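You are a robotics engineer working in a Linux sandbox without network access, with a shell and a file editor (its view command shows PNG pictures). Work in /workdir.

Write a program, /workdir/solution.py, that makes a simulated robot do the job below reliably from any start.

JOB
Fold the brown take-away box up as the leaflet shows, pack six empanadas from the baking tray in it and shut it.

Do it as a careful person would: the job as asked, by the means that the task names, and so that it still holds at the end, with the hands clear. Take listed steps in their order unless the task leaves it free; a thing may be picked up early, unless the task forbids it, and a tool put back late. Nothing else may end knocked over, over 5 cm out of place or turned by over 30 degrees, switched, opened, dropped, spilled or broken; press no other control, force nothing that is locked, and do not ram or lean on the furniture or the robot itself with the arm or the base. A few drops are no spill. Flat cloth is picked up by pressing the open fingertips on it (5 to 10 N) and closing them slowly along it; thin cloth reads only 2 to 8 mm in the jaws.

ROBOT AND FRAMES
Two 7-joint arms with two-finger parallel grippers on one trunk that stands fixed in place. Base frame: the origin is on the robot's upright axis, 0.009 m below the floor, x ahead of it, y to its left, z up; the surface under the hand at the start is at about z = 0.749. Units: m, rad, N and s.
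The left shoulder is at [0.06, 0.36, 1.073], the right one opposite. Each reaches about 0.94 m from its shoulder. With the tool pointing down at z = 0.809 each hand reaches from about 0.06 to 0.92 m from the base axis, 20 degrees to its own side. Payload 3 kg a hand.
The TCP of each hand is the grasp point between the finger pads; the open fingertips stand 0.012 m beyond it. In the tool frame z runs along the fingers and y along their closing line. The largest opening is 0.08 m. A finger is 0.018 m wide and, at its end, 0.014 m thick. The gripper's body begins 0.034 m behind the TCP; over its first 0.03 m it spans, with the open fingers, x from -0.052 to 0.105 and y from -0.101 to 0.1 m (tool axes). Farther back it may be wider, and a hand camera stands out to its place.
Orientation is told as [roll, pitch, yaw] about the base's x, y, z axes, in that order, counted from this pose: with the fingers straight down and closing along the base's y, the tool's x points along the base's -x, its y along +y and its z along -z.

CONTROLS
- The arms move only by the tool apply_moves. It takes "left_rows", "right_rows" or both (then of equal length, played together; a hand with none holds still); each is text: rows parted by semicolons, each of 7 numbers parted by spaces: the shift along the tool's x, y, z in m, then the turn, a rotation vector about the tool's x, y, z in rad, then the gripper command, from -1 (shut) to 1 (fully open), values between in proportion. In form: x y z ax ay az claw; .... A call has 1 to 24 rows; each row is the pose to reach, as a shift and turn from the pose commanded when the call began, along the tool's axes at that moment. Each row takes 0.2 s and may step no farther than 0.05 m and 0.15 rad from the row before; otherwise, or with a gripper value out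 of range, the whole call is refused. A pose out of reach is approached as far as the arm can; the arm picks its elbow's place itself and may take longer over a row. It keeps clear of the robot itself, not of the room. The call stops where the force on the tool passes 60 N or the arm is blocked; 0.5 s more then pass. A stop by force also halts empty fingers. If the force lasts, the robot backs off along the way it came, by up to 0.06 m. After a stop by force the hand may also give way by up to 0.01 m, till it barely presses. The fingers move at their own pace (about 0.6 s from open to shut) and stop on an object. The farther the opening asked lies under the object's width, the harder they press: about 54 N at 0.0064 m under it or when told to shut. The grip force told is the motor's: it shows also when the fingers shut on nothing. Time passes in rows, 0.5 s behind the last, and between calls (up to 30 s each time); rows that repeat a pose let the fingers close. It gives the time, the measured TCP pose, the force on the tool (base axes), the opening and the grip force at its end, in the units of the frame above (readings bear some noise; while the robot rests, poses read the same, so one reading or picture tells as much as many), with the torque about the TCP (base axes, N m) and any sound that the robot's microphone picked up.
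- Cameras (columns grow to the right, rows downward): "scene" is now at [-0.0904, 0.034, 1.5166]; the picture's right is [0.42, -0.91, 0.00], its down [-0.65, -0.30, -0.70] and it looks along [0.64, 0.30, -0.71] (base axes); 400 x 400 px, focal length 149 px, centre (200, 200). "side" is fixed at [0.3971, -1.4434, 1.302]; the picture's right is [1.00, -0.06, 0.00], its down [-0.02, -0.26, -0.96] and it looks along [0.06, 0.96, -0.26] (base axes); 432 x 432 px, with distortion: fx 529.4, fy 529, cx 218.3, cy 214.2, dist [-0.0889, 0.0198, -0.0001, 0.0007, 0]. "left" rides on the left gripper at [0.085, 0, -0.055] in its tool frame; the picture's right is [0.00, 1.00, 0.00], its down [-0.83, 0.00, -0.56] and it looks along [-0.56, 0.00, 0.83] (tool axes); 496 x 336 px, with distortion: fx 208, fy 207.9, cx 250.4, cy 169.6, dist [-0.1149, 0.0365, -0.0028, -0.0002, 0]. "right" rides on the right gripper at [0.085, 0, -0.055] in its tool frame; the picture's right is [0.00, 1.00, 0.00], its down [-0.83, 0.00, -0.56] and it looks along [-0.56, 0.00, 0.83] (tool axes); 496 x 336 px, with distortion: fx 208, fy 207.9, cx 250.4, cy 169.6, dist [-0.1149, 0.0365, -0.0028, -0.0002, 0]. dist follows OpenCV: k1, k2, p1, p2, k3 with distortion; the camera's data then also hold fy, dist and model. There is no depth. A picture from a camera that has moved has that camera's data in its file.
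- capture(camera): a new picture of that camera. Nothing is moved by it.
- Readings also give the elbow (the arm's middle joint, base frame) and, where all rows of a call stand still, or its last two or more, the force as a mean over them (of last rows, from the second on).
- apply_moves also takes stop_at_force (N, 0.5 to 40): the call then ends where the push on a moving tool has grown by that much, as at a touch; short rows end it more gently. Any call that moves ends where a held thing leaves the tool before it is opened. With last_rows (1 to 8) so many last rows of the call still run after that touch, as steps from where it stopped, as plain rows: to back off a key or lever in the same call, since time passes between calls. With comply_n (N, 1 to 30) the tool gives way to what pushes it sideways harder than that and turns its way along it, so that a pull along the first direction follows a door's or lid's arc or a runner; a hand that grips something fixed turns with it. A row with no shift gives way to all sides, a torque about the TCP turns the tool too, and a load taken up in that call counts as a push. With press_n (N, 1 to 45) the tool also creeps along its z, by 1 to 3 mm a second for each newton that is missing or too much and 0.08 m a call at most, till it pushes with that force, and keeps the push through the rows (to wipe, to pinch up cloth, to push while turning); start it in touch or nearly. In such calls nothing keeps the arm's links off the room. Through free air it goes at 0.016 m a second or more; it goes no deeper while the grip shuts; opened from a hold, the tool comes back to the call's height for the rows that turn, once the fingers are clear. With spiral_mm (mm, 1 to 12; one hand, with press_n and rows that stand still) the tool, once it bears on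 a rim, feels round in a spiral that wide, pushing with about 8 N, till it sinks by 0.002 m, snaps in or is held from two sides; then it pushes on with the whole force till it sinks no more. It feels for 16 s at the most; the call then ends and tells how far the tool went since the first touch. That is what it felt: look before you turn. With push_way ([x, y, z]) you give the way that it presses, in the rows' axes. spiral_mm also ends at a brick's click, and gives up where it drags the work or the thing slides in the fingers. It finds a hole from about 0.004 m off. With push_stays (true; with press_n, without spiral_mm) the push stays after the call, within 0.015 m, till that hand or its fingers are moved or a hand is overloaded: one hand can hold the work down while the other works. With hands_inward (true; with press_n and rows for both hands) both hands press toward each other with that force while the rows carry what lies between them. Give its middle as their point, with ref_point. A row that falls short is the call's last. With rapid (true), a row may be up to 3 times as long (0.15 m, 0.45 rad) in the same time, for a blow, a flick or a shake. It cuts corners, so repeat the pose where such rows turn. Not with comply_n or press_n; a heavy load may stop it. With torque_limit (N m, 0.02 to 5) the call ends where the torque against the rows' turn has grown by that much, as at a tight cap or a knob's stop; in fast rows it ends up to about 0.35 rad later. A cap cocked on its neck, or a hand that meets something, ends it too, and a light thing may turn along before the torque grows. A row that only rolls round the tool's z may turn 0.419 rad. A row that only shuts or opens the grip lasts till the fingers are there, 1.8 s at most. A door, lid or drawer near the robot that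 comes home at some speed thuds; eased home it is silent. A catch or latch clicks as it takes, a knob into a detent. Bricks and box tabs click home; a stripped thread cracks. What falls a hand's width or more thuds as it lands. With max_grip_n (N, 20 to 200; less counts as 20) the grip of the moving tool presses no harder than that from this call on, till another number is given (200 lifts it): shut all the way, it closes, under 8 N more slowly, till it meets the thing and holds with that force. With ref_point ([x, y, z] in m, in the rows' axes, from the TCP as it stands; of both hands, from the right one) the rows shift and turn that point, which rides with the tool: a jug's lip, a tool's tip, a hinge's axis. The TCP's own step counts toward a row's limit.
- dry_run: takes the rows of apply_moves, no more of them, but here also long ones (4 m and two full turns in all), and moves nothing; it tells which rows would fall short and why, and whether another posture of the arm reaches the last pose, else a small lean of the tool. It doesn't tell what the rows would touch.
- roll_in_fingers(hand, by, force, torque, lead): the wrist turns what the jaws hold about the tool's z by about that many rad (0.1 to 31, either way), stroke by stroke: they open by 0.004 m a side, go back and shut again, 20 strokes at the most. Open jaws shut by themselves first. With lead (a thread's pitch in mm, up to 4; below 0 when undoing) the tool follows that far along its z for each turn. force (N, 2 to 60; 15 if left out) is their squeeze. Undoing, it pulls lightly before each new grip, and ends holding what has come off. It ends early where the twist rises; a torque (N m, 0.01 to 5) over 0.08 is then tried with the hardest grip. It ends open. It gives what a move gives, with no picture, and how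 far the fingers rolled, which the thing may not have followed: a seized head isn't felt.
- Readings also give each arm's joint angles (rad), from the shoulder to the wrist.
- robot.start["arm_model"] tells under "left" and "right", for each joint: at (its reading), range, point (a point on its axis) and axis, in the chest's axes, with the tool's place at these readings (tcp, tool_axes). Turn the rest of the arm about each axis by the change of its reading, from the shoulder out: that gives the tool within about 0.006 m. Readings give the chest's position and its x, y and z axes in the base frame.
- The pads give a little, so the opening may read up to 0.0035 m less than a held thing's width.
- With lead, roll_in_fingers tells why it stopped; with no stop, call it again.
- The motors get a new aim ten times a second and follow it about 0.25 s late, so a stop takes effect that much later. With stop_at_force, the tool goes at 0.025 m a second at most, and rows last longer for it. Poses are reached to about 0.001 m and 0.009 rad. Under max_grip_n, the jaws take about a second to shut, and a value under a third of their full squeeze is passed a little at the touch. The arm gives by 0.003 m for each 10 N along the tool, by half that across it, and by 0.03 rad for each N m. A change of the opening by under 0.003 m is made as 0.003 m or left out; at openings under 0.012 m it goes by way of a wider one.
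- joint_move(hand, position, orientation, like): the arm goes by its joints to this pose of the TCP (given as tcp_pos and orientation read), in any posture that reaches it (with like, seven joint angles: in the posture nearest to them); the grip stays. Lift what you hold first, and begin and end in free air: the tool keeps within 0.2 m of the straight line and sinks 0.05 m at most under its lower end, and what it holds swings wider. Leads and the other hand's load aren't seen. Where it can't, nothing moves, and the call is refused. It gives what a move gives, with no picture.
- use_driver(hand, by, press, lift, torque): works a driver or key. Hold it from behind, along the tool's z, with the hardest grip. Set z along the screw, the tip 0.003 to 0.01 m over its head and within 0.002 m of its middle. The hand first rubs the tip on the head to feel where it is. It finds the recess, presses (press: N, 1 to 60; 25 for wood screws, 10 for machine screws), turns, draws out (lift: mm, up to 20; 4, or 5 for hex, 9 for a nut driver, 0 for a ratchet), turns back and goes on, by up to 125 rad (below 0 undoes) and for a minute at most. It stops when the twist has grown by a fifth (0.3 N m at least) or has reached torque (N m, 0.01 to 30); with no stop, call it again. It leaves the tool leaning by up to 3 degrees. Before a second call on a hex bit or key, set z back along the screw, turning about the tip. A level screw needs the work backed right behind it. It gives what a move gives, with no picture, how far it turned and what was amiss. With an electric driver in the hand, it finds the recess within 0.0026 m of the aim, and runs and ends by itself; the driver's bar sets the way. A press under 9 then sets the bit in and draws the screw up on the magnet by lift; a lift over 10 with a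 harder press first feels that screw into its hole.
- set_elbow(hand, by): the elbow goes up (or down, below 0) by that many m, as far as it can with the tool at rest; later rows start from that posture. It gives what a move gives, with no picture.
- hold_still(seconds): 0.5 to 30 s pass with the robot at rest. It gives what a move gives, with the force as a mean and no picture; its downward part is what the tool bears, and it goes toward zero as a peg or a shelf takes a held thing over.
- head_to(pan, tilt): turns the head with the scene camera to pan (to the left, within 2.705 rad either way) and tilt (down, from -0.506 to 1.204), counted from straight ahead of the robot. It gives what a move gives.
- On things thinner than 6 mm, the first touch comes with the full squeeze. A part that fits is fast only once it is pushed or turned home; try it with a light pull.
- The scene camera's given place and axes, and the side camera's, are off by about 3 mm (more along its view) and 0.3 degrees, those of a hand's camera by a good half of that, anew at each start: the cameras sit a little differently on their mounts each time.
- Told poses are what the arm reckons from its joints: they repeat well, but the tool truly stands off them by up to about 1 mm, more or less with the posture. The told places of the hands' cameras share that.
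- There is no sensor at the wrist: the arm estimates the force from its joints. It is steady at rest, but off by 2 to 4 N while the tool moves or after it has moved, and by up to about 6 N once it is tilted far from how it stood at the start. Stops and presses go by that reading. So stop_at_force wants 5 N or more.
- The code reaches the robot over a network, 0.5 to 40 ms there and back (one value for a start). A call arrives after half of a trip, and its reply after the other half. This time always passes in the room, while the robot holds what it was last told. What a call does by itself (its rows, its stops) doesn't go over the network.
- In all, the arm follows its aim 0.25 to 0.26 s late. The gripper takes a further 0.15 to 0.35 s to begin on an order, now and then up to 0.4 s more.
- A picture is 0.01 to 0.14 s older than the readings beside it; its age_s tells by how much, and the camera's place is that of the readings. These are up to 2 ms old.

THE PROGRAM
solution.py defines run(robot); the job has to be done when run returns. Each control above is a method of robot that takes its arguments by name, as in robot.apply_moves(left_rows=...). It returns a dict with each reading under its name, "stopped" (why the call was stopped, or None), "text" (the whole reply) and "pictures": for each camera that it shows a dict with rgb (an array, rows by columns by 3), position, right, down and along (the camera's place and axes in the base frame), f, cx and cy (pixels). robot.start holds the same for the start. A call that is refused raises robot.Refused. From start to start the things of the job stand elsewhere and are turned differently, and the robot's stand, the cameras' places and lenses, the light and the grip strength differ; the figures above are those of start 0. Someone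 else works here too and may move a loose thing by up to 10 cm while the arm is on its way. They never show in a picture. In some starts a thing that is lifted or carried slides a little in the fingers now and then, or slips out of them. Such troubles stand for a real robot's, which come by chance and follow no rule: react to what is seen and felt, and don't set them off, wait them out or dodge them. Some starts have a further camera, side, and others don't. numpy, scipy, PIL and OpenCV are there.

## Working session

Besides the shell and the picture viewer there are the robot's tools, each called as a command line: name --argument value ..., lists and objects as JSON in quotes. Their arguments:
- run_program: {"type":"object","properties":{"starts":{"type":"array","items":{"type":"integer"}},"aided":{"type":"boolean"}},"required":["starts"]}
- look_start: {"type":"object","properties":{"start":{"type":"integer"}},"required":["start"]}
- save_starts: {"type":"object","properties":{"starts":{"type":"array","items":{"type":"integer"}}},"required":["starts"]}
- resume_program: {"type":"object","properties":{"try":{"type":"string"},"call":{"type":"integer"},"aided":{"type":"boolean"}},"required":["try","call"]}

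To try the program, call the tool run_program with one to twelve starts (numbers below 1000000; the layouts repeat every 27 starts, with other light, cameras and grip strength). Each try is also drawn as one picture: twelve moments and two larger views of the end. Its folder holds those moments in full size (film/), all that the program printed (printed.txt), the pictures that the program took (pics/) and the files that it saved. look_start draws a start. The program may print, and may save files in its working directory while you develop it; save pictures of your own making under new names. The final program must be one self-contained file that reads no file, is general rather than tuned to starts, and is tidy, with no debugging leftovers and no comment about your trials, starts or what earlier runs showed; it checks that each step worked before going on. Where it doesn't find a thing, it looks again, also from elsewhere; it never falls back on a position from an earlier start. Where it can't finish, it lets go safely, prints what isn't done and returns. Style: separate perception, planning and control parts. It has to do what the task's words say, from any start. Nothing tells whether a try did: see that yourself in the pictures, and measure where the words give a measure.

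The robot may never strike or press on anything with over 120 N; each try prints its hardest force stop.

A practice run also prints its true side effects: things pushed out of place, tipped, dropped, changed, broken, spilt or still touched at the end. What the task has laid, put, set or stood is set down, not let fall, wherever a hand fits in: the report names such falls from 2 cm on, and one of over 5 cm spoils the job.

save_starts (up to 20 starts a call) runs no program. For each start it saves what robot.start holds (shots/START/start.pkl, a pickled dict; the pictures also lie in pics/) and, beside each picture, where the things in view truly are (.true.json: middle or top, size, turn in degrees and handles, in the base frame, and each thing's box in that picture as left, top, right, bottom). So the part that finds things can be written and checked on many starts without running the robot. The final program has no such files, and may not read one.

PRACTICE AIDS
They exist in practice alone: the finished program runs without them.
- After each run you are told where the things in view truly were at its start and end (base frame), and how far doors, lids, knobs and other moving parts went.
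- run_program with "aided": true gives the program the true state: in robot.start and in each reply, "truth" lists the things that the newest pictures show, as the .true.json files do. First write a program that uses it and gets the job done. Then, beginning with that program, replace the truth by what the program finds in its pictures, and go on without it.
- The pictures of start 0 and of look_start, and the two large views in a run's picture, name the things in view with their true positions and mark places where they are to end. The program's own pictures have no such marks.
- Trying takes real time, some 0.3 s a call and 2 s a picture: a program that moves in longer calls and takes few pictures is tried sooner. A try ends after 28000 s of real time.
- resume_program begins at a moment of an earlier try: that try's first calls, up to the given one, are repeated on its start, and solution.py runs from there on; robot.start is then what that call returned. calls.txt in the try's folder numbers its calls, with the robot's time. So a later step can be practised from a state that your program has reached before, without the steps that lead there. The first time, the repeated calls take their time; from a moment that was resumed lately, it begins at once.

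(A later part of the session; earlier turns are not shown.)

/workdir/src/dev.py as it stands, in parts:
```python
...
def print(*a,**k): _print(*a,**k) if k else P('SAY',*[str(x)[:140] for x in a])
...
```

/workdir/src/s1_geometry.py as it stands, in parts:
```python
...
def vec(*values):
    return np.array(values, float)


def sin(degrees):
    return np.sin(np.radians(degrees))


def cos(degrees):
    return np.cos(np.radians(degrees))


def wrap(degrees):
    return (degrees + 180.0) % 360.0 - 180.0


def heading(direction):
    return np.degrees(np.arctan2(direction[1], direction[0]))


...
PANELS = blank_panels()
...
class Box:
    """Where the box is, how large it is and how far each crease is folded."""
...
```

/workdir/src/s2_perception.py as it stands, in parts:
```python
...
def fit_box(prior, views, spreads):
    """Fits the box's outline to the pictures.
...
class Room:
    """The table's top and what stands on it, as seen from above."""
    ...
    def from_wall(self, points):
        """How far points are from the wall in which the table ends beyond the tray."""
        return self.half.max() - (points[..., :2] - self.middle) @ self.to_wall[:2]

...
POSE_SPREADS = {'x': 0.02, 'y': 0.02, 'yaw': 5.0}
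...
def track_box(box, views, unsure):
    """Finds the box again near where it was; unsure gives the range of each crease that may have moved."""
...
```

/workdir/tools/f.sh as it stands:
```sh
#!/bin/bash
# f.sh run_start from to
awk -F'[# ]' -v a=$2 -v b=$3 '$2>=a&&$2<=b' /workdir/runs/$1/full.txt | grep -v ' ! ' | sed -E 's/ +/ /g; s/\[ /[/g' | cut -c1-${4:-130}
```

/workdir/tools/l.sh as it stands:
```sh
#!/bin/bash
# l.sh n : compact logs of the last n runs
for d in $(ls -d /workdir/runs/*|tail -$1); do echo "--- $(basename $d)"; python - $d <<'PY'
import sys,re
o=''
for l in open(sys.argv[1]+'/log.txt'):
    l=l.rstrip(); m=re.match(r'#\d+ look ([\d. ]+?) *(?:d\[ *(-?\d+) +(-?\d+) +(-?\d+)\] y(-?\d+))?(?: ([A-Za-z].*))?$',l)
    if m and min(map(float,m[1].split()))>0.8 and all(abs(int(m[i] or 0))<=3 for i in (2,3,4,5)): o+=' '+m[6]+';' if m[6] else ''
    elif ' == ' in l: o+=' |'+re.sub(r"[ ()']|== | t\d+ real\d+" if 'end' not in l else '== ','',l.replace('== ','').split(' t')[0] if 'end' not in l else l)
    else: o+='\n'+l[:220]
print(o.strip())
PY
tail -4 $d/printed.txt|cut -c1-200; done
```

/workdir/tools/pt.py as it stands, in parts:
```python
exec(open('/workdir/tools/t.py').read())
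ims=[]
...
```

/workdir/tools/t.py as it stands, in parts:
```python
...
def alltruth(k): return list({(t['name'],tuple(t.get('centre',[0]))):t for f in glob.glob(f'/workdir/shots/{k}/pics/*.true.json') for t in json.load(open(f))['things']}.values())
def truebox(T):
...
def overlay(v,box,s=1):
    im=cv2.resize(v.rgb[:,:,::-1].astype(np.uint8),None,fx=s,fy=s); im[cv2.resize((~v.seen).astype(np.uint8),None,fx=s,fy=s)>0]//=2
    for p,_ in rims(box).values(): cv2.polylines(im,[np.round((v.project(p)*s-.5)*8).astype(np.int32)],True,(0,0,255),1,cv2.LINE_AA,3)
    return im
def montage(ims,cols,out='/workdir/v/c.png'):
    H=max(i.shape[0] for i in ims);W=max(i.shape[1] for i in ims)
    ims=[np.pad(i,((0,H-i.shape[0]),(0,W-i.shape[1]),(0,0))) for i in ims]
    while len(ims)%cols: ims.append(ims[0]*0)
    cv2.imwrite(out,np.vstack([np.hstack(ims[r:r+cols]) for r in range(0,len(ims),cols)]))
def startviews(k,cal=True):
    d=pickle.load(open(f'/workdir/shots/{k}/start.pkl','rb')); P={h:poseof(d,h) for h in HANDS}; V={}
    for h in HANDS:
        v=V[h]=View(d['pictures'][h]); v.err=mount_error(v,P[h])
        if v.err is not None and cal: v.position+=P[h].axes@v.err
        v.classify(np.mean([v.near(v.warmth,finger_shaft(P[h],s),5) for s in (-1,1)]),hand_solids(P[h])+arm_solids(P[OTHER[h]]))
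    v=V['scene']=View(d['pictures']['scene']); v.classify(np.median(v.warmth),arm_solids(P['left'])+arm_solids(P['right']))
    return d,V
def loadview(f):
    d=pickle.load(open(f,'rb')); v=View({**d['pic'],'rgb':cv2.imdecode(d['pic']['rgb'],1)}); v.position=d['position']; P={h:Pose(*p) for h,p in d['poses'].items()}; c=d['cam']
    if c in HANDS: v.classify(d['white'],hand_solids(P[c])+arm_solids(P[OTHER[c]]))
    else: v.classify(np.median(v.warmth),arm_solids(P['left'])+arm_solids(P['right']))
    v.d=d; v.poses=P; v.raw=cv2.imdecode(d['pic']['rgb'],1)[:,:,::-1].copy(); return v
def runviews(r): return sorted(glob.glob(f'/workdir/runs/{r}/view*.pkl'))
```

run_program --starts '[6,13,10]' --aided true

```text
start 6: the program ran to its end; ended at 987 s after 657 calls; force stops 0; side effects: none; picture: runs/068_start6/film.png
truly, at the start (base frame, m): brown take-away box middle [0.631, -0.024, 0.733], turned -178.0 degrees; empanada middle [0.632, 0.304, 0.747], turned 165.0 degrees; brown take-away box inside top [0.631, -0.026, 0.734], turned -178.0 degrees; empanada middle [0.649, 0.382, 0.747], turned 172.0 degrees; empanada middle [0.866, 0.335, 0.747], turned 171.0 degrees; empanada middle [0.758, 0.358, 0.747], turned 163.0 degrees; empanada middle [0.741, 0.281, 0.747], turned 170.0 degrees; empanada middle [0.85, 0.258, 0.747], turned 166.0 degrees; brown take-away box right side middle [0.498, -0.03, 0.733], turned to 0.0 degrees (shut 90.0, open 0.0); brown take-away box front wall middle [0.625, 0.108, 0.733], turned to -0.0 degrees (shut 90.0, open 0.0); brown take-away box right front ear middle [0.493, 0.102, 0.733], turned to -0.0 degrees (shut 90.0, open 0.0); brown take-away box wall top middle [0.624, 0.137, 0.733], turned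 to -0.0 degrees (shut 90.0, open 0.0); brown take-away box inner wall middle [0.623, 0.165, 0.733], turned to -0.0 degrees (shut 90.0, open 0.0); brown take-away box back wall middle [0.636, -0.156, 0.733], turned to -0.0 degrees (shut 90.0, open 0.0); brown take-away box right back ear middle [0.504, -0.161, 0.733], turned to 0.0 degrees (shut 90.0, open 0.0); brown take-away box left side middle [0.763, -0.019, 0.733], turned to 0.0 degrees (shut 90.0, open 0.0)
truly, at the end (base frame, m): brown take-away box middle [0.611, -0.023, 0.733], turned -179.0 degrees; empanada middle [0.664, -0.093, 0.746], turned -175.0 degrees; brown take-away box inside top [0.611, -0.025, 0.734], turned -179.0 degrees; empanada middle [0.66, 0.039, 0.746], turned 179.0 degrees; empanada middle [0.661, -0.025, 0.746], turned -179.0 degrees; empanada middle [0.564, -0.095, 0.746], turned -179.0 degrees; empanada middle [0.565, 0.037, 0.746], turned -176.0 degrees; empanada middle [0.564, -0.027, 0.746], turned -179.0 degrees; brown take-away box wall top middle [0.609, 0.08, 0.786], turned to 81.6 degrees (shut 90.0, open 0.0); brown take-away box inner wall middle [0.609, 0.076, 0.76], turned to 97.5 degrees (shut 90.0, open 0.0); brown take-away box right side middle [0.504, -0.025, 0.759], turned to 88.9 degrees (shut 90.0, open 0.0); brown take-away box front wall middle [0.609, 0.083, 0.759], turned to 89.5 degrees (shut 90.0, open 0.0); brown take-away box left side middle [0.718, -0.021, 0.759], turned to 88.8 degrees (shut 90.0, open 0.0); brown take-away box right front ear middle [0.531, 0.078, 0.759], turned to 89.6 degrees (shut 90.0, open 0.0); brown take-away box right back ear middle [0.535, -0.128, 0.759], turned to 88.5 degrees (shut 90.0, open 0.0); brown take-away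 box left front ear middle [0.686, 0.081, 0.759], turned to 89.6 degrees (shut 90.0, open 0.0)
truly, parts that move: brown take-away box right side turns from 90 (shut) to 0 (open) degrees: 0 at the start, 0 to 143.7 on the way, 88.9 at the end; brown take-away box front wall turns from 90 (shut) to 0 (open) degrees: -0 at the start, -0.1 to 91.9 on the way, 89.5 at the end; brown take-away box right front ear turns from 90 (shut) to 0 (open) degrees: -0 at the start, -17.2 to 152.2 on the way, 89.6 at the end; brown take-away box wall top turns from 90 (shut) to 0 (open) degrees: -0 at the start, -2.4 to 83.7 on the way, 81.6 at the end; brown take-away box inner wall turns from 90 (shut) to 0 (open) degrees: -0 at the start, -0 to 130.6 on the way, 97.5 at the end; brown take-away box back wall turns from 90 (shut) to 0 (open) degrees: -0 at the start, -1.4 to 0.4 on the way, 0 at the end; brown take-away box right back ear turns from 90 (shut) to 0 (open) degrees: 0 at the start, -17.1 to 154.1 on the way, 88.5 at the end; brown take-away box left side turns from 90 (shut) to 0 (open) degrees: 0 at the start, 0 to 135.8 on the way, 88.8 at the end

start 13: the program ran to its end; ended at 1189 s after 815 calls; force stops 6, the hardest at 60 N; side effects: none; picture: runs/068_start13/film.png
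truly, at the start (base frame, m): brown take-away box middle [0.554, -0.045, 0.75], turned -169.0 degrees; empanada middle [0.682, 0.27, 0.764], turned 123.0 degrees; brown take-away box inside top [0.554, -0.047, 0.751], turned -169.0 degrees; empanada middle [0.628, 0.495, 0.764], turned 129.0 degrees; empanada middle [0.558, 0.446, 0.764], turned 122.0 degrees; empanada middle [0.752, 0.319, 0.764], turned 128.0 degrees; empanada middle [0.62, 0.358, 0.764], turned 127.0 degrees; empanada middle [0.69, 0.407, 0.764], turned 120.0 degrees; brown take-away box front wall middle [0.529, 0.084, 0.75], turned to -0.0 degrees (shut 90.0, open 0.0); brown take-away box right side middle [0.424, -0.07, 0.75], turned to 0.0 degrees (shut 90.0, open 0.0); brown take-away box right front ear middle [0.399, 0.06, 0.75], turned to -0.0 degrees (shut 90.0, open 0.0); brown take-away box wall top middle [0.524, 0.113, 0.75], turned to -0.0 degrees (shut 90.0, open 0.0); brown take-away box inner wall middle [0.518, 0.141, 0.75], turned to -0.0 degrees (shut 90.0, open 0.0); brown take-away box left side middle [0.684, -0.021, 0.75], turned to 0.0 degrees (shut 90.0, open 0.0); brown take-away box back wall middle [0.578, -0.175, 0.75], turned to -0.0 degrees (shut 90.0, open 0.0); brown take-away box left front ear middle [0.659, 0.109, 0.75], turned to -0.0 degrees (shut 90.0, open 0.0)
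truly, at the end (base frame, m): brown take-away box middle [0.522, -0.037, 0.75], turned -175.0 degrees; empanada middle [0.574, -0.096, 0.762], turned -171.0 degrees; brown take-away box inside top [0.522, -0.038, 0.751], turned -175.0 degrees; empanada middle [0.563, 0.031, 0.762], turned -174.0 degrees; empanada middle [0.628, 0.495, 0.764], turned 129.0 degrees; empanada middle [0.752, 0.319, 0.764], turned 128.0 degrees; empanada middle [0.69, 0.407, 0.764], turned 120.0 degrees; empanada middle [0.682, 0.27, 0.764], turned 123.0 degrees; baking tray middle [0.654, 0.382, 0.753], turned -145.0 degrees; brown take-away box lid flap middle [0.556, -0.398, 0.772], turned to 86.0 degrees (shut 90.0, open 0.0); brown take-away box right lid wing middle [0.435, -0.31, 0.768], turned to 60.1 degrees (shut 90.0, open 0.0); scrap tray middle [0.605, -0.747, 0.761], turned -96.0 degrees; brown take-away box lid middle [0.547, -0.295, 0.75], turned to -0.0 degrees (shut 90.0, open 0.0); brown take-away box left lid wing middle [0.659, -0.289, 0.768], turned to 59.7 degrees (shut 90.0, open 0.0); brown take-away box left front ear middle [0.59, 0.073, 0.776], turned to 89.6 degrees (shut 90.0, open 0.0); brown take-away box wall top middle [0.513, 0.066, 0.803], turned to 81.7 degrees (shut 90.0, open 0.0)
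truly, parts that move: brown take-away box front wall turns from 90 (shut) to 0 (open) degrees: -0 at the start, -0.1 to 90.9 on the way, 89.5 at the end; brown take-away box right side turns from 90 (shut) to 0 (open) degrees: 0 at the start, 0 to 141.7 on the way, 89.9 at the end; brown take-away box right front ear turns from 90 (shut) to 0 (open) degrees: -0 at the start, -11.9 to 152.9 on the way, 89.6 at the end; brown take-away box wall top turns from 90 (shut) to 0 (open) degrees: -0 at the start, -2.5 to 82.6 on the way, 81.7 at the end; brown take-away box inner wall turns from 90 (shut) to 0 (open) degrees: -0 at the start, -0 to 126.3 on the way, 97.5 at the end; brown take-away box left side turns from 90 (shut) to 0 (open) degrees: 0 at the start, 0 to 136.7 on the way, 88.8 at the end; brown take-away box back wall turns from 90 (shut) to 0 (open) degrees: -0 at the start, -1.1 to 0.3 on the way, 0 at the end; brown take-away box left front ear turns from 90 (shut) to 0 (open) degrees: -0 at the start, -2.1 to 153.6 on the way, 89.6 at the end

start 10: the program ran to its end; ended at 1484 s after 1124 calls; force stops 5, the hardest at 75 N; side effects: none; picture: runs/068_start10/film.png
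truly, at the start (base frame, m): brown take-away box middle [0.511, 0.181, 0.734], turned 175.0 degrees; empanada middle [0.326, 0.559, 0.749], turned -168.0 degrees; brown take-away box inside top [0.511, 0.18, 0.736], turned 175.0 degrees; empanada middle [0.338, 0.48, 0.749], turned -175.0 degrees; empanada middle [0.551, 0.592, 0.749], turned -169.0 degrees; empanada middle [0.563, 0.513, 0.749], turned -174.0 degrees; empanada middle [0.45, 0.496, 0.749], turned -170.0 degrees; empanada middle [0.439, 0.575, 0.749], turned -177.0 degrees; brown take-away box back wall middle [0.499, 0.05, 0.734], turned to -0.0 degrees (shut 90.0, open 0.0); brown take-away box lid middle [0.487, -0.077, 0.734], turned to 0.0 degrees (shut 90.0, open 0.0); brown take-away box right back ear middle [0.367, 0.062, 0.734], turned to 0.0 degrees (shut 90.0, open 0.0); baking tray middle [0.445, 0.535, 0.738], turned -82.0 degrees; brown take-away box left back ear middle [0.63, 0.038, 0.734], turned to 0.0 degrees (shut 90.0, open 0.0); brown take-away box right lid wing middle [0.364, -0.07, 0.734], turned to 0.0 degrees (shut 90.0, open 0.0); brown take-away box left lid wing middle [0.609, -0.092, 0.734], turned to 0.0 degrees (shut 90.0, open 0.0); brown take-away box right side middle [0.379, 0.193, 0.734], turned to 0.0 degrees (shut 90.0, open 0.0)
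truly, at the end (base frame, m): brown take-away box middle [0.506, 0.14, 0.734], turned -177.0 degrees; empanada middle [0.326, 0.559, 0.749], turned -168.0 degrees; brown take-away box inside top [0.507, 0.138, 0.736], turned -177.0 degrees; empanada middle [0.338, 0.48, 0.749], turned -175.0 degrees; empanada middle [0.551, 0.592, 0.749], turned -169.0 degrees; empanada middle [0.563, 0.513, 0.749], turned -174.0 degrees; empanada middle [0.45, 0.496, 0.749], turned -170.0 degrees; empanada middle [0.439, 0.575, 0.749], turned -177.0 degrees; brown take-away box right lid wing middle [0.396, -0.129, 0.734], turned to 0.1 degrees (shut 90.0, open 0.0); brown take-away box lid middle [0.519, -0.119, 0.734], turned to 0.0 degrees (shut 90.0, open 0.0); brown take-away box lid flap middle [0.525, -0.242, 0.735], turned to 1.4 degrees (shut 90.0, open 0.0); brown take-away box right back ear middle [0.434, 0.033, 0.761], turned to 88.2 degrees (shut 90.0, open 0.0); brown take-away box back wall middle [0.513, 0.008, 0.734], turned to -0.0 degrees (shut 90.0, open 0.0); baking tray middle [0.445, 0.535, 0.738], turned -82.0 degrees; brown take-away box left lid wing middle [0.643, -0.117, 0.735], turned to 0.2 degrees (shut 90.0, open 0.0); brown take-away box left back ear middle [0.59, 0.041, 0.761], turned to 89.1 degrees (shut 90.0, open 0.0)
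truly, parts that move: brown take-away box back wall turns from 90 (shut) to 0 (open) degrees: -0 at the start, -0.9 to 0.3 on the way, -0 at the end; brown take-away box lid turns from 90 (shut) to 0 (open) degrees: 0 at the start, 0 to 1.2 on the way, 0 at the end; brown take-away box right back ear turns from 90 (shut) to 0 (open) degrees: 0 at the start, -13.9 to 153.9 on the way, 88.2 at the end; brown take-away box left back ear turns from 90 (shut) to 0 (open) degrees: 0 at the start, -7.3 to 155.2 on the way, 89.1 at the end; brown take-away box right lid wing turns from 90 (shut) to 0 (open) degrees: 0 at the start, -0.1 to 6.6 on the way, 0.1 at the end; brown take-away box left lid wing turns from 90 (shut) to 0 (open) degrees: 0 at the start, 0 to 0.2 on the way, 0.2 at the end; brown take-away box right side turns from 90 (shut) to 0 (open) degrees: 0 at the start, 0 to 142.7 on the way, 90.2 at the end; brown take-away box inner wall turns from 90 (shut) to 0 (open) degrees: -0 at the start, -0 to 128.8 on the way, 96.6 at the end
```

```bash
cd /workdir && tools/l.sh 3 | cut -c1-260 | grep -v 'left the tool' | grep -v ' in (' | head -90
```

```text
--- 068_start10
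#8 survey [0.5109 0.1825 0.7326] yaw-5 scale 1.0000 d[ 0 -1  0] y0 {'left': 2, 'right': 2} |#8side,-1 S- 1(0); S- 19(20); S- 53(52);
#118 look 0.92 d[5 0 0] y-1 S- 88(84) |#118side,1
#132 slid to [0.5251 0.1538] -2 miss [-1. -0.] 0.0 S+ -1(0); S+ -0(0); S+ 7(8); S+ 38(37); S+ 86(81); |#250ears,1
#253 look 0.79 d[-4 -4  0] y-0 E-+ 88(89) E++ 88(89); |#282ears,-1 E-- 88(89) E+- 88(90); |#314 top 2(0); top 32(1) inn 0(35); top 75(5) inn 0(75); |#387front
#446 ! latch_inner_wall 1243 heard: click, click fro 91(90); |#450wing,-1
#465 slid to [0.5088 0.1357] 2 miss [-1. -0.] -0.1 W- 8(0); W- 12(1); W- 9(0); W- 10(1); W- 10(0); W- 10(0); W- 10(1);
#600 ! set_jaws 1044 stopped in row 3 (right hand): F passed its limit at 60 N ; the commanded pose is now the me stops so far: 1, the hardest at 60 N W- 10(1); W- 10(1);
#642 ! set_jaws 1044 stopped in row 3 (right hand): F passed its limit at 60 N ; the commanded pose is now the me stops so far: 2, the hardest at 60 N W- 10(1);
#662 ! set_jaws 1044 stopped in row 3 (right hand): F passed its limit at 60 N ; the commanded pose is now the me stops so far: 3, the hardest at 60 N
#663 SAY Trying again to fold a wing of the lid up: a flap does not stay up
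#673 around  0.98 d[-1 -1  0] y1 W- 9(1); W- 10(1); W- 9(1); W- 9(1);
#760 slid to [0.5064 0.1385] 2 miss [-1. -0.] 0.3 W- 8(1); W- 10(1); W- 11(1); W- 10(1); W- 10(1); W- 10(1);
#898 SAY Trying again to fold a wing of the lid up: a flap does not stay up
#908 around  0.99 d[-1  0  0] y-0 W- 10(0); W- 10(0); W- 10(1); W- 9(0); W- 10(0); W- 11(1); W- 10(1);
#1064 ! set_jaws 1044 stopped in row 3 (right hand): F passed its limit at 72 N ; the commanded pose is now the me stops so far: 4, the hardest at 72 N W- 8(1);
#1079 ! set_jaws 1044 stopped in row 2 (right hand): F passed its limit at 75 N ; the commanded pose is now the me stops so far: 5, the hardest at 75 N W- 10(-0); W- 10(-0);
#1122 END a flap does not stay up |#1124 end t1484 real1470
--- 068_start13
#9 survey [ 0.5548 -0.0453  0.7491] yaw11 scale 1.0000 d[-1  0  0] y0 {'left': 2, 'right': 2} |#9side,-1 S- 0(0);
#27 ! set_jaws 1044 stopped in row 3 (right hand): F passed its limit at 60 N ; the commanded pose is now the me stops so far: 1, the hardest at 60 N S- 0(0);
#45 ! lift_edge 1090 stopped in row 3 (right hand): F passed its limit at 60 N ; the commanded pose is now the me stops so far: 2, the hardest at 60 N S- 0(0);
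#71 ! lift_edge 1090 stopped in row 3 (right hand): F passed its limit at 60 N ; the commanded pose is now the me stops so far: 3, the hardest at 60 N S- 2(1); S- 28(29); S- 86(82); |#130side,1
#144 slid to [ 0.5396 -0.0417] 6 miss [-1. -1.] -0.1 S+ -0(0); S+ 31(31); S+ 79(80); |#196ears,1 E-+ 88(89) E++ 88(89); |#222ears,-1 E-- 88(89) E+- 88(89); |#248 top 2(0); top 31(1) inn 0(34); top 69(1) inn 0(72); |#320front
#391 ! latch_inner_wall 1247 heard: click, click fro 92(90) S+ 90(77); |#394wing,-1 W- 4(0); W- 18(16); W- 47(48); W- 59(60); |#476wing,1
#478 look 1.00 d[ 1 -5  0] y-0
#484 look 1.00 d[ 0 -4  0] y-0
#484 slid to [ 0.5328 -0.0541] 8 miss [-1. -1.] -0.4 W+ 3(0);
#623 around  0.58 1.00 d[-1  0  0] y0
#627 look d[-1  0  0] y0 fla 48(47) fla 88(86); |#647pack
#654 in  T:
#669 pick True r0.51 W41.6 w41.0 g1.8 z6.1
#696 pick True r0.56 W41.7 w40.6 g2.6 z6.1
#726 ! pick 1339 stopped in row 8 (left hand): F passed its limit at 60 N ; the commanded pose is now the mea stops so far: 4, the hardest at 60 N
#726 TROUBLE in pick stopped in row 8 (left hand): the force on the tool passed i
#726 SAY Trying again to pack the empanadas: stopped in row 8 (left hand): the force on the tool passed its limit at 60 N (the readings are from afte
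#736 around  0.99 d[-1  0  0] y0
#760 pick False r0.58 W41.1 w48.0 g0.0 z32.2
#778 ! pick 1339 stopped in row 8 (left hand): F passed its limit at 60 N ; the commanded pose is now the mea stops so far: 5, the hardest at 60 N
#778 TROUBLE in pick stopped in row 8 (left hand): the force on the tool passed i
#778 SAY Trying again to pack the empanadas: stopped in row 8 (left hand): the force on the tool passed its limit at 60 N (the readings are from afte
#785 around  0.99 d[-1  1  0] y-0
#806 pick False r0.58 W40.7 w47.5 g0.0 z37.9
#813 ! pick 1339 stopped in row 8 (left hand): F passed its limit at 60 N ; the commanded pose is now the mea stops so far: 6, the hardest at 60 N
#813 TROUBLE in pick stopped in row 8 (left hand): the force on the tool passed i
#813 END stopped in row 8 (left hand): the force on the tool passed its limit at 60 N (the readings are from after the stop); the commanded pose is now the measured one |#815 end t1189 real1254
--- 068_start6
#8 survey [ 0.6303 -0.0246  0.7324] yaw2 scale 1.0000 d[1 1 0] y-0 {'left': 2, 'right': 2} |#8side,-1 S- -1(0); S- 28(28); S- 86(84); |#69side,1
#77 slid to [ 0.6213 -0.0363] -0 miss [-4. -1.] 0.1 S+ -1(0); S+ 31(31); S+ 77(79); |#128ears,1 E-+ 88(88) E++ 88(88); |#154ears,-1 E-- 88(89) E+- 88(89); |#180 top 1(0); top 30(1) inn 0(33); top 73(1) inn 0(76); |#250front
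#285 ! latch_inner_wall 1243 heard: click, click fro 91(90) S+ 90(76); |#289wing,-1 W- 0(0);
#487 in  T:
#505 pick True r0.57 W47.0 w45.4 g1.8 z5.3
#531 pick True r0.59 W46.7 w45.6 g1.8 z5.0
#561 pick True r0.68 W46.9 w45.6 g1.8 z5.2
#583 pick True r0.70 W46.0 w45.3 g2.1 z5.3
#609 pick True r0.79 W46.2 w45.6 g2.0 z6.0
#643 pick True r0.81 W46.3 w45.5 g2.0 z5.9
```

```bash
cd /workdir && cat > tools/l.sh <<'E'
#!/bin/bash
# l.sh n : compact logs of the last n runs
for d in $(ls -d /workdir/runs/*|tail -$1); do echo "--- $(basename $d)"; python - $d <<'PY'
import sys,re
o=''
for l in open(sys.argv[1]+'/log.txt'):
    l=l.rstrip(); m=re.match(r'#\d+ look ([\d. ]*?) *(?:d\[ *(-?\d+) +(-?\d+) +(-?\d+)\] y(-?\d+))?(?: ([A-Za-z].*))?$',l)
    if m and min(map(float,(m[1] or '1').split()))>0.75 and all(abs(int(m[i] or 0))<=4 for i in (2,3,4,5)): o+=' '+m[6]+';' if m[6] else ''
    elif ' == ' in l: o+=' |'+re.sub(r"[ ()']|== | t\d+ real\d+" if 'end' not in l else '== ','',l.replace('== ','').split(' t')[0] if 'end' not in l else l)
    elif 'left the tool' in l: o+='~'
    elif 'click, click' in l: o+=' CLICK'+l.split()[0]
    elif re.match(r'#\d+ in ',l): o+=' in%d'%l.split('T:')[0].count('(')
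    elif 'pick True' in l: o+=' '+l.split()[3]+l.split()[6]
    elif 'slid to' in l: o+=' slid'+re.sub(r' +',' ',l.split('slid to')[1].split('miss')[0])
    elif 'passed its limit' in l and ' ! ' in l: o+=' !%s:%s:%sN'%(l.split()[0],l.split()[2],re.search(r'limit at (\d+)',l)[1])
    elif 'survey' in l: o+=re.sub(r' +',' ',l.split('{')[0])
    else: o+='\n'+l[:170]
print(o.strip())
PY
tail -4 $d/printed.txt|cut -c1-200; done
E
tools/l.sh 2 | cut -c1-900 | grep -v 'TROUBLE\|SAY'; cat > /tmp/a.py <<'E'
exec(open('/workdir/tools/t.py').read())
ims=[]
fs=[f for f in runviews('068_start10') if 465<int(f[-8:-4])<473]
for f in fs[:2]:
    v=loadview(f); ims.append(overlay(v,Box(loadview(runviews('068_start10')[runviews('068_start10').index(fs[1])+1]).d['box'])))
fs=[f for f in runviews('068_start13') if 715<int(f[-8:-4])<727]
for f in fs[-2:]: ims.append(loadview(f).raw)
montage(ims,2)
E
python /tmp/a.py; tools/f.sh 068_start13 720 727
```

```text
--- 068_start13
#9 survey [ 0.5548 -0.0453 0.7491] yaw11 scale 1.0000 d[-1 0 0] y0  |#9side,-1 S- 0(0); !#27:set_jaws:60N S- 0(0); !#45:lift_edge:60N S- 0(0); !#71:lift_edge:60N S- 2(1); S- 28(29); S- 86(82); |#130side,1 slid [ 0.5396 -0.0417] 6  S+ -0(0); S+ 31(31); S+ 79(80); |#196ears,1 E-+ 88(89) E++ 88(89); |#222ears,-1 E-- 88(89) E+- 88(89); |#248 top 2(0); top 31(1) inn 0(34); top 69(1) inn 0(72); |#320front~~ CLICK#391 fro 92(90) S+ 90(77); |#394wing,-1 W- 4(0); W- 18(16); W- 47(48); W- 59(60); |#476wing,1
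#478 look 1.00 d[ 1 -5  0] y-0 slid [ 0.5328 -0.0541] 8  W+ 3(0);~ W+ 36(38); W+ 58(60); |#540flap fla 2(0); fla 20(19);
#623 around  0.58 1.00 d[-1  0  0] y0 fla 48(47); fla 88(86); |#647pack in0 r0.51g1.8 in1 r0.56g2.6 in2 in2 !#726:pick:60N
#736 around  0.99 d[-1  0  0] y0 in2 in2
#760 pick False r0.58 W41.1 w48.0 g0.0 z32.2 in2 in2 !#778:pick:60N
#785 around  0.99 d[-1  1  0] y-0 in2 in2
#806 pick False r0.58 W40.7 w47.5 g0.0 z37.9 in2 !#813:pick:60N
#813 END stopped in row 8 (left hand): the force on the tool passed its limit at 60 N (the readings are from after the stop); the commanded pose is now the measured one |#815 end t1189 real1254
--- 068_start6
#8 survey [ 0.6303 -0.0246 0.7324] yaw2 scale 1.0000 d[1 1 0] y-0  |#8side,-1 S- -1(0); S- 28(28); S- 86(84); |#69side,1 slid [ 0.6213 -0.0363] -0  S+ -1(0); S+ 31(31); S+ 77(79); |#128ears,1 E-+ 88(88) E++ 88(88); |#154ears,-1 E-- 88(89) E+- 88(89); |#180 top 1(0); top 30(1) inn 0(33); top 73(1) inn 0(76); |#250front~~~ CLICK#285 fro 91(90) S+ 90(76); |#289wing,-1 W- 0(0);~ W- 40(40); W- 57(58); |#353wing,1 W+ 2(0);~ W+ 35(38); W+ 56(59); |#409flap fla 0(0); fla 38(37); fla 88(84); |#477pack in0 r0.57g1.8 in1 r0.59g1.8 in2 in2 r0.68g1.8 in3 r0.70g2.1 in4 r0.79g2.0 in5 in5 r0.81g2.0 in6 |#657lid |#657 end t986 real1009
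#720 in (43,59 y0) (42,-59 y0) T: (45,-60,13 y-176) (46,60,13 y-179)
#721 find_next:1312 l[101 400 241] t0.2 F[0 0 2] w80.0/80.0 g0 
#726 pick:1339 l[153 507 95] t0.1 F[-1 0 -2] w80.0/80.0 g0 
#726 TROUBLE in pick stopped in row 8 (left hand): the force on the tool passed i
#726 SAY Trying again to pack the empanadas: stopped in row 8 (left hand): the force on the tool passed its limit at 60 N (the rea
#727 let_go:940 l[154 507 150] t-0.2 F[-2 -2 -3] w80.0/80.0 g0 Traceback (most recent call last):
  File "/tmp/a.py", line 5, in <module>
    v=loadview(f); ims.append(overlay(v,Box(loadview(runviews('068_start10')[runviews('068_start10').index(fs[1])+1]).d['box'])))
                                                                                                           ~~^^^
IndexError: list index out of range
```

View /workdir/v/c.png

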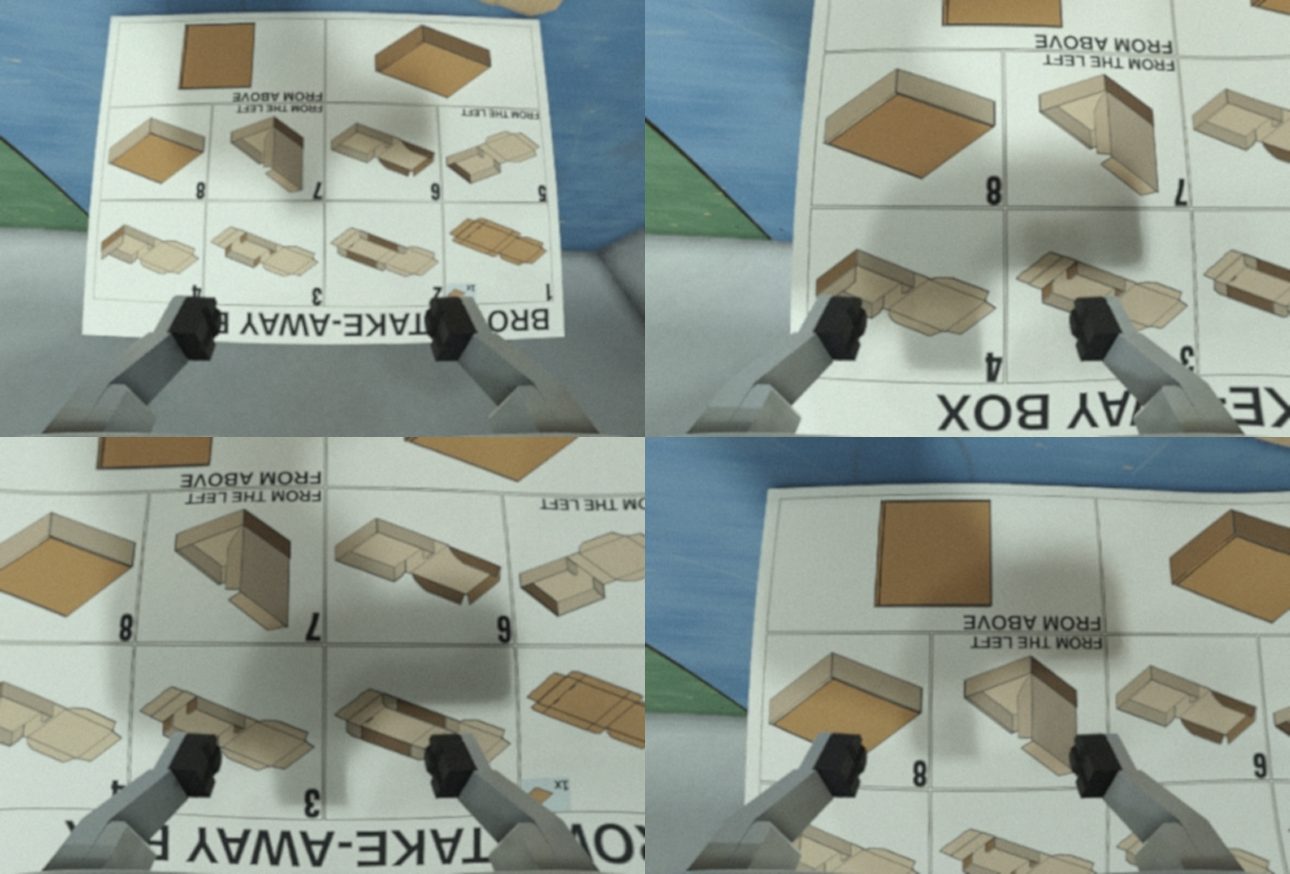

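```bash
cd /workdir && cat > /tmp/a.py <<'E'
exec(open('/workdir/tools/t.py').read())
ims=[]; A=runviews('068_start10')
fs=[f for f in A if 470<int(f[-8:-4])<510]; print([f[-8:-4] for f in fs])
for f in fs[1:3]:
    v=loadview(f); ims.append(overlay(v,Box(loadview(fs[3]).d['box'])))
fs=[f for f in runviews('068_start13') if 720<int(f[-8:-4])<760]; print([f[-8:-4] for f in fs])
for f in (fs[0],fs[-1]): ims.append(loadview(f).raw)
montage(ims,2)
E
rm v/c.png; python /tmp/a.py; grep -E '^ *72[3-6]\b' runs/068_start13/calls.txt | cut -c1-200; grep -h "hand on\|on the" runs/068_start13/log.txt | head -3 | cut -c1-300
```

```text
['0471', '0473', '0488', '0490', '0503', '0505']
['0725', '0735', '0736', '0742', '0743', '0750', '0751', '0756', '0758']
723 1046.2 s set_elbow
724 1047.0 s set_elbow
725 1047.0 s capture
726 1049.7 s apply_moves
#726 TROUBLE in pick stopped in row 8 (left hand): the force on the tool passed i
#726 SAY Trying again to pack the empanadas: stopped in row 8 (left hand): the force on the tool passed its limit at 60 N (the readings are from afte
#778 TROUBLE in pick stopped in row 8 (left hand): the force on the tool passed i
```

View /workdir/v/c.png

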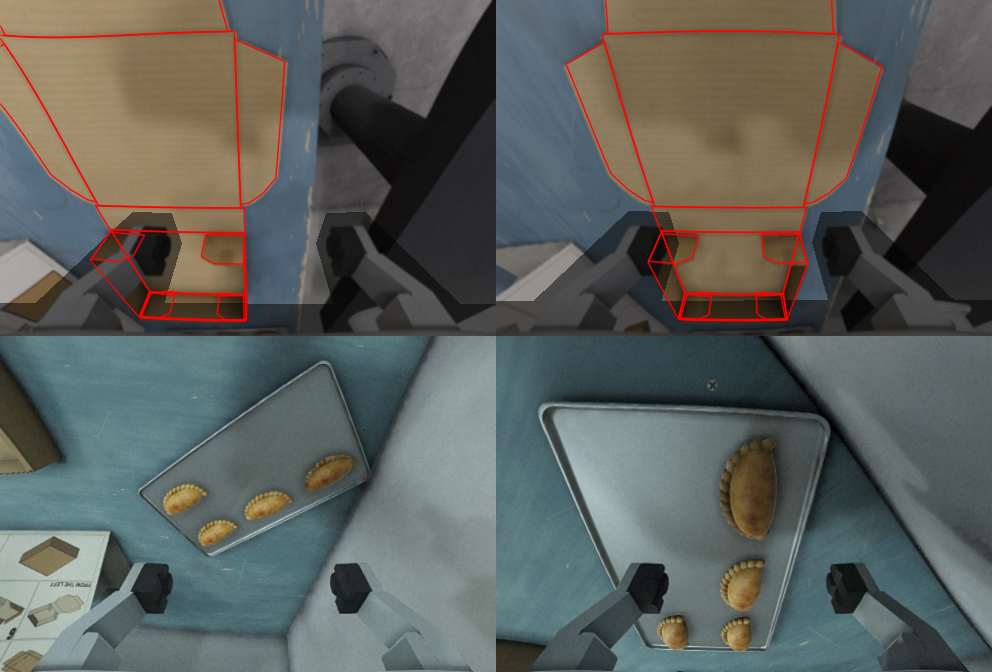

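```bash
cd /workdir && cat > /tmp/a.py <<'E'
exec(open('/workdir/tools/t.py').read())
for k in list(range(27))+[39]:
    d,V=startviews(k); T=alltruth(k); b=truebox(T)
    try: r=Room(list(V.values()),b)
    except Trouble as e: print(k,e); continue
    E=[t for t in T if t['name']=='empanada']; o=[]
    for t in E:
        c=np.array(t['centre']); dist=r.from_wall(c); beta=abs(wrap(2*(t['yaw']-heading(r.to_wall)))/2)
        o.append((dist-max(0.102*sin(beta)+0.03*cos(beta),0.052*cos(beta)+0.04*sin(beta)),dist,beta))
    o.sort(); print(k,'half',r.half.round(2),'wall dir %.0f'%heading(r.to_wall),len(E),' '.join('%d(d%d b%d)'%(x[0]*1e3,x[1]*1e3,x[2]) for x in o[:3] if x[0]<0.05 or x is o[0]))
s=pickle.load(open('runs/068_start13/state0647.pkl','rb'))['room']; r=Room.__new__(Room); r.__dict__.update(s); print(r.from_wall(vec(0.628,0.495,0)),heading(r.to_wall),r.half)
E
python /tmp/a.py
```

```text
0 half [0.4  0.62] wall dir 102 6 12(d117 b80) 29(d132 b88) 40(d146 b79)
1 half [0.41 0.61] wall dir 97 6 42(d147 b63)
2 half [0.62 0.42] wall dir 84 6 38(d144 b73)
3 half [0.61 0.41] wall dir 83 6 51(d157 b76)
4 half [0.61 0.41] wall dir 75 6 55(d161 b77)
5 half [0.41 0.61] wall dir 95 6 -8(d79 b39) 37(d130 b44)
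6 half [0.61 0.41] wall dir 79 6 103(d207 b87)
7 half [0.61 0.42] wall dir 79 6 18(d120 b58)
8 half [0.4  0.61] wall dir 93 6 114(d218 b86)
9 half [0.61 0.41] wall dir 81 6 12(d72 b14) 32(d94 b19)
10 half [0.41 0.61] wall dir 98 6 102(d205 b87)
11 half [0.61 0.42] wall dir 78 6 114(d218 b86)
12 half [0.62 0.4 ] wall dir 58 6 35(d94 b12)
13 half [0.61 0.41] wall dir 84 6 -13(d80 b45) 49(d136 b38)
14 half [0.61 0.4 ] wall dir 81 6 19(d122 b58)
15 half [0.61 0.41] wall dir 84 6 84(d186 b88)
16 half [0.61 0.41] wall dir 82 6 7(d88 b32) 46(d132 b37)
17 half [0.41 0.61] wall dir 96 6 99(d205 b80)
18 half [0.61 0.4 ] wall dir 81 6 0(d74 b28) 35(d116 b33)
19 half [0.61 0.42] wall dir 76 6 14(d115 b54)
20 half [0.61 0.41] wall dir 84 6 46(d152 b77)
21 half [0.41 0.61] wall dir 92 6 8(d114 b78) 35(d142 b73)
22 half [0.41 0.61] wall dir 104 6 15(d72 b7) 24(d76 b0)
23 half [0.61 0.41] wall dir 82 6 18(d122 b86) 20(d124 b85) 22(d126 b85)
24 half [0.61 0.41] wall dir 80 6 43(d149 b71)
25 half [0.61 0.41] wall dir 90 6 30(d136 b71)
26 half [0.4  0.61] wall dir 97 6 -3(d103 b71) 37(d143 b66)
39 half [0.61 0.41] wall dir 58 6 37(d97 b13)
0.07767632798183832 84.17366027832031 [0.605  0.4041]
```

```bash
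cd /workdir && cat > /tmp/a.py <<'E'
exec(open('/workdir/tools/t.py').read())
import re
NM={'S-':('side',-1),'S+':('side',1),'W-':('wing',-1),'W+':('wing',1),'fla':'flap','top':'top'}
for r in ('068_start10','068_start13','068_start6'):
    A=runviews(r); n=0
    for l in open(f'runs/{r}/log.txt'):
        m=re.match(r'#(\d+) look [\d.]+ .*? (S-|S\+|W-|W\+|fla|top) (-?\d+)\((-?\d+)\)$',l.strip())
        if not m or int(m[4])>40 or int(m[1])>620: continue
        if m[2]=='W-' and r.endswith('10'):
            n+=1
            if n>2: continue
        i=A.index(f'/workdir/runs/{r}/view%04d.pkl'%int(m[1])); V=[loadview(f) for f in A[i-1:i+1]]; b=Box(V[1].d['box']); name=NM[m[2]]
        b1,_=track_box(b,V,{name:(0,110)})
        sp={**POSE_SPREADS, **{k: 3.0 for k in PANELS if b[k]}, name:8.0}
        b2,_=fit_box(b1,V,{**sp,'z':0.004})
        print(r,m[1],m[2],'true',m[4],'est %.0f'%b1[name],'with z %.0f dz %.1f'%(b2[name],(b2['z']-b['z'])*1e3),'dxy',((b2.origin-b1.origin)[:2]*1e3).round(1))
E
python /tmp/a.py; tools/f.sh 068_start13 19 28; tools/f.sh 068_start13 40 46;  tools/f.sh 068_start13 60 72
```

```text
068_start10 14 S- true 0 est 1 with z 0 dz 0.2 dxy [-0.1  0.2]
068_start10 50 S- true 20 est 19 with z 18 dz 0.4 dxy [0.  0.2]
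068_start10 142 S+ true 0 est -1 with z -0 dz -0.1 dxy [ 0.  -0.1]
068_start10 162 S+ true 0 est -0 with z -0 dz -0.1 dxy [ 0. -0.]
068_start10 196 S+ true 8 est 7 with z 8 dz -0.5 dxy [ 0.1 -0.4]
068_start10 235 S+ true 37 est 38 with z 37 dz 0.2 dxy [-0.3  0.2]
068_start10 325 top true 0 est 2 with z 1 dz 0.3 dxy [-0.   0.1]
068_start10 473 W- true 0 est 8 with z 1 dz 2.8 dxy [-0.1  0.1]
068_start10 490 W- true 1 est 12 with z 1 dz 3.3 dxy [-0.   0.1]
068_start13 17 S- true 0 est 0 with z -1 dz 0.7 dxy [-0.3 -0.7]
068_start13 32 S- true 0 est 0 with z -0 dz 0.2 dxy [-0.1 -0.2]
068_start13 50 S- true 0 est 0 with z -2 dz 1.0 dxy [-0.5 -1.1]
068_start13 76 S- true 1 est 2 with z 0 dz 0.7 dxy [-0.3 -0.8]
068_start13 109 S- true 29 est 28 with z 28 dz 0.5 dxy [ 0.1 -0.5]
068_start13 148 S+ true 0 est -0 with z -0 dz 0.2 dxy [-0.  -0.2]
068_start13 181 S+ true 31 est 31 with z 31 dz 0.1 dxy [ 0.  -0.1]
068_start13 262 top true 0 est 2 with z 1 dz 0.3 dxy [-0.2  0.1]
068_start13 402 W- true 0 est 4 with z -0 dz 1.5 dxy [-0.2 -0. ]
068_start13 430 W- true 16 est 18 with z 15 dz 1.6 dxy [-0.2 -0. ]
068_start13 491 W+ true 0 est 3 with z -0 dz 1.0 dxy [ 0.1 -0. ]
068_start13 527 W+ true 38 est 36 with z 37 dz 1.4 dxy [ 0.3 -0.3]
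068_start13 550 fla true 0 est 2 with z -0 dz 1.2 dxy [-0.1 -0. ]
068_start13 585 fla true 19 est 20 with z 18 dz 1.3 dxy [-0.1  0.3]
068_start6 16 S- true 0 est -1 with z 0 dz -0.6 dxy [0.3 0.6]
068_start6 54 S- true 28 est 28 with z 27 dz -0.7 dxy [0.1 0.9]
068_start6 81 S+ true 0 est -1 with z -1 dz 0.0 dxy [ 0.1 -0. ]
068_start6 113 S+ true 31 est 31 with z 31 dz -0.0 dxy [0.  0.1]
068_start6 194 top true 0 est 1 with z 0 dz -0.1 dxy [0.  0.1]
068_start6 297 W- true 0 est 0 with z 1 dz -0.3 dxy [0. 0.]
068_start6 340 W- true 40 est 40 with z 40 dz 0.1 dxy [-0.1 -0. ]
068_start6 357 W+ true 0 est 2 with z -1 dz 0.9 dxy [ 0.  -0.1]
068_start6 396 W+ true 38 est 35 with z 36 dz 0.9 dxy [ 0.2 -0.3]
068_start6 419 fla true 0 est 0 with z -1 dz 0.9 dxy [-0.5 -0.2]
068_start6 457 fla true 37 est 38 with z 38 dz 0.6 dxy [0.1 0.3]
#19 stand:1040 r[-123 0 13] t-1.4 F[-8 -5 29] w80.0/79.0 g0 
#20 stand_on_:1060 r[-122 0 13] t-1.3 F[-8 -5 26] w80.0/79.0 g0 
#21 stand_on_:1060 r[-121 1 13] t-1.3 F[-5 -4 25] w79.5/79.0 g0 d[1 -1 0] y0
#22 stand_on_:1060 r[-120 1 13] t-1.3 F[-6 -3 26] w79.5/79.0 g0 
#23 stand_on_:1060 r[-120 1 13] t-1.2 F[-7 -5 26] w79.5/79.0 g0 d[2 0 0] y0
#24 stand_on_:1060 r[-120 1 13] t-1.0 F[-5 -3 26] w79.7/79.0 g0 
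#25 stand_on_:1064 r[-120 1 13] t-1.3 F[-5 -3 30] w79.7/79.0 g0 
#26 set_jaws:1044 r[-119 1 13] t-1.3 F[-8 -3 31] w76.8/76.9 g0 d[1 0 0] y0
#27 set_jaws:1044 r[-118 1 13] t-1.6 F[-1 1 0] w73.8/74.7 g0 d[5 1 0] y0
#28 let_go:940 r[-118 1 149] t-1.5 F[-1 0 -2] w79.8/80.0 g0 
#40 set_jaws:1044 r[-120 2 13] t-1.3 F[-9 -1 29] w79.4/76.9 g0 
#41 set_jaws:1044 r[-119 2 13] t-1.3 F[-9 -1 29] w75.5/74.8 g6 
#42 lift_edge:1090 r[-118 2 14] t0.7 F[-9 -2 26] w75.4/74.8 g5 S-=3
#43 lift_edge:1090 r[-117 2 16] t3.4 F[-6 0 24] w75.4/74.8 g5 S-=7
#44 set_jaws:1044 r[-117 2 16] t3.5 F[-8 0 24] w75.0/72.7 g16 
#45 lift_edge:1090 r[-115 2 18] t4.7 F[-1 2 1] w72.3/72.7 g0 d[7 1 0] y-1 S-=0
#46 let_go:940 r[-114 2 150] t5.1 F[-1 0 -2] w80.0/80.0 g0 
#60 set_jaws:1044 r[-120 1 13] t-1.3 F[-7 -4 27] w79.5/77.3 g0 
#61 set_jaws:1044 r[-119 1 13] t-1.3 F[-10 -2 27] w76.2/75.2 g4 d[1 1 0] y-0
#62 set_jaws:1044 r[-119 1 13] t-1.3 F[-12 -2 28] w76.0/73.1 g16 
#63 set_jaws:1044 r[-119 1 13] t-1.3 F[-4 -2 26] w79.4/80.0 g0 d[3 1 0] y-0
#64 set_jaws:1044 r[-119 1 13] t-1.3 F[-7 -2 26] w79.4/77.3 g0 
#65 set_jaws:1044 r[-118 1 13] t-1.3 F[-8 -2 27] w76.2/75.2 g5 d[2 1 0] y-0
#66 lift_edge:1090 r[-118 2 14] t0.6 F[-6 -2 23] w76.2/75.2 g4 S-=3
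#67 set_jaws:1044 r[-118 2 14] t0.3 F[-8 -2 24] w75.8/73.1 g15 
#68 lift_edge:1090 r[-117 2 16] t3.0 F[-10 -2 25] w75.7/73.1 g14 d[2 2 0] y-0 S-=6
#69 lift_edge:1090 r[-115 2 18] t6.0 F[-10 -1 27] w75.5/73.1 g13 d[3 2 0] y-0 S-=11
#70 lift_edge:1090 r[-114 2 20] t8.9 F[-9 -2 26] w75.0/73.1 g10 S-=15
#71 lift_edge:1090 r[-112 2 22] t10.0 F[-2 0 2] w73.0/73.1 g0 d[4 2 0] y-0 S-=1
#72 let_go:940 r[-111 2 149] t10.4 F[-2 -1 -3] w80.0/80.0 g0 
```

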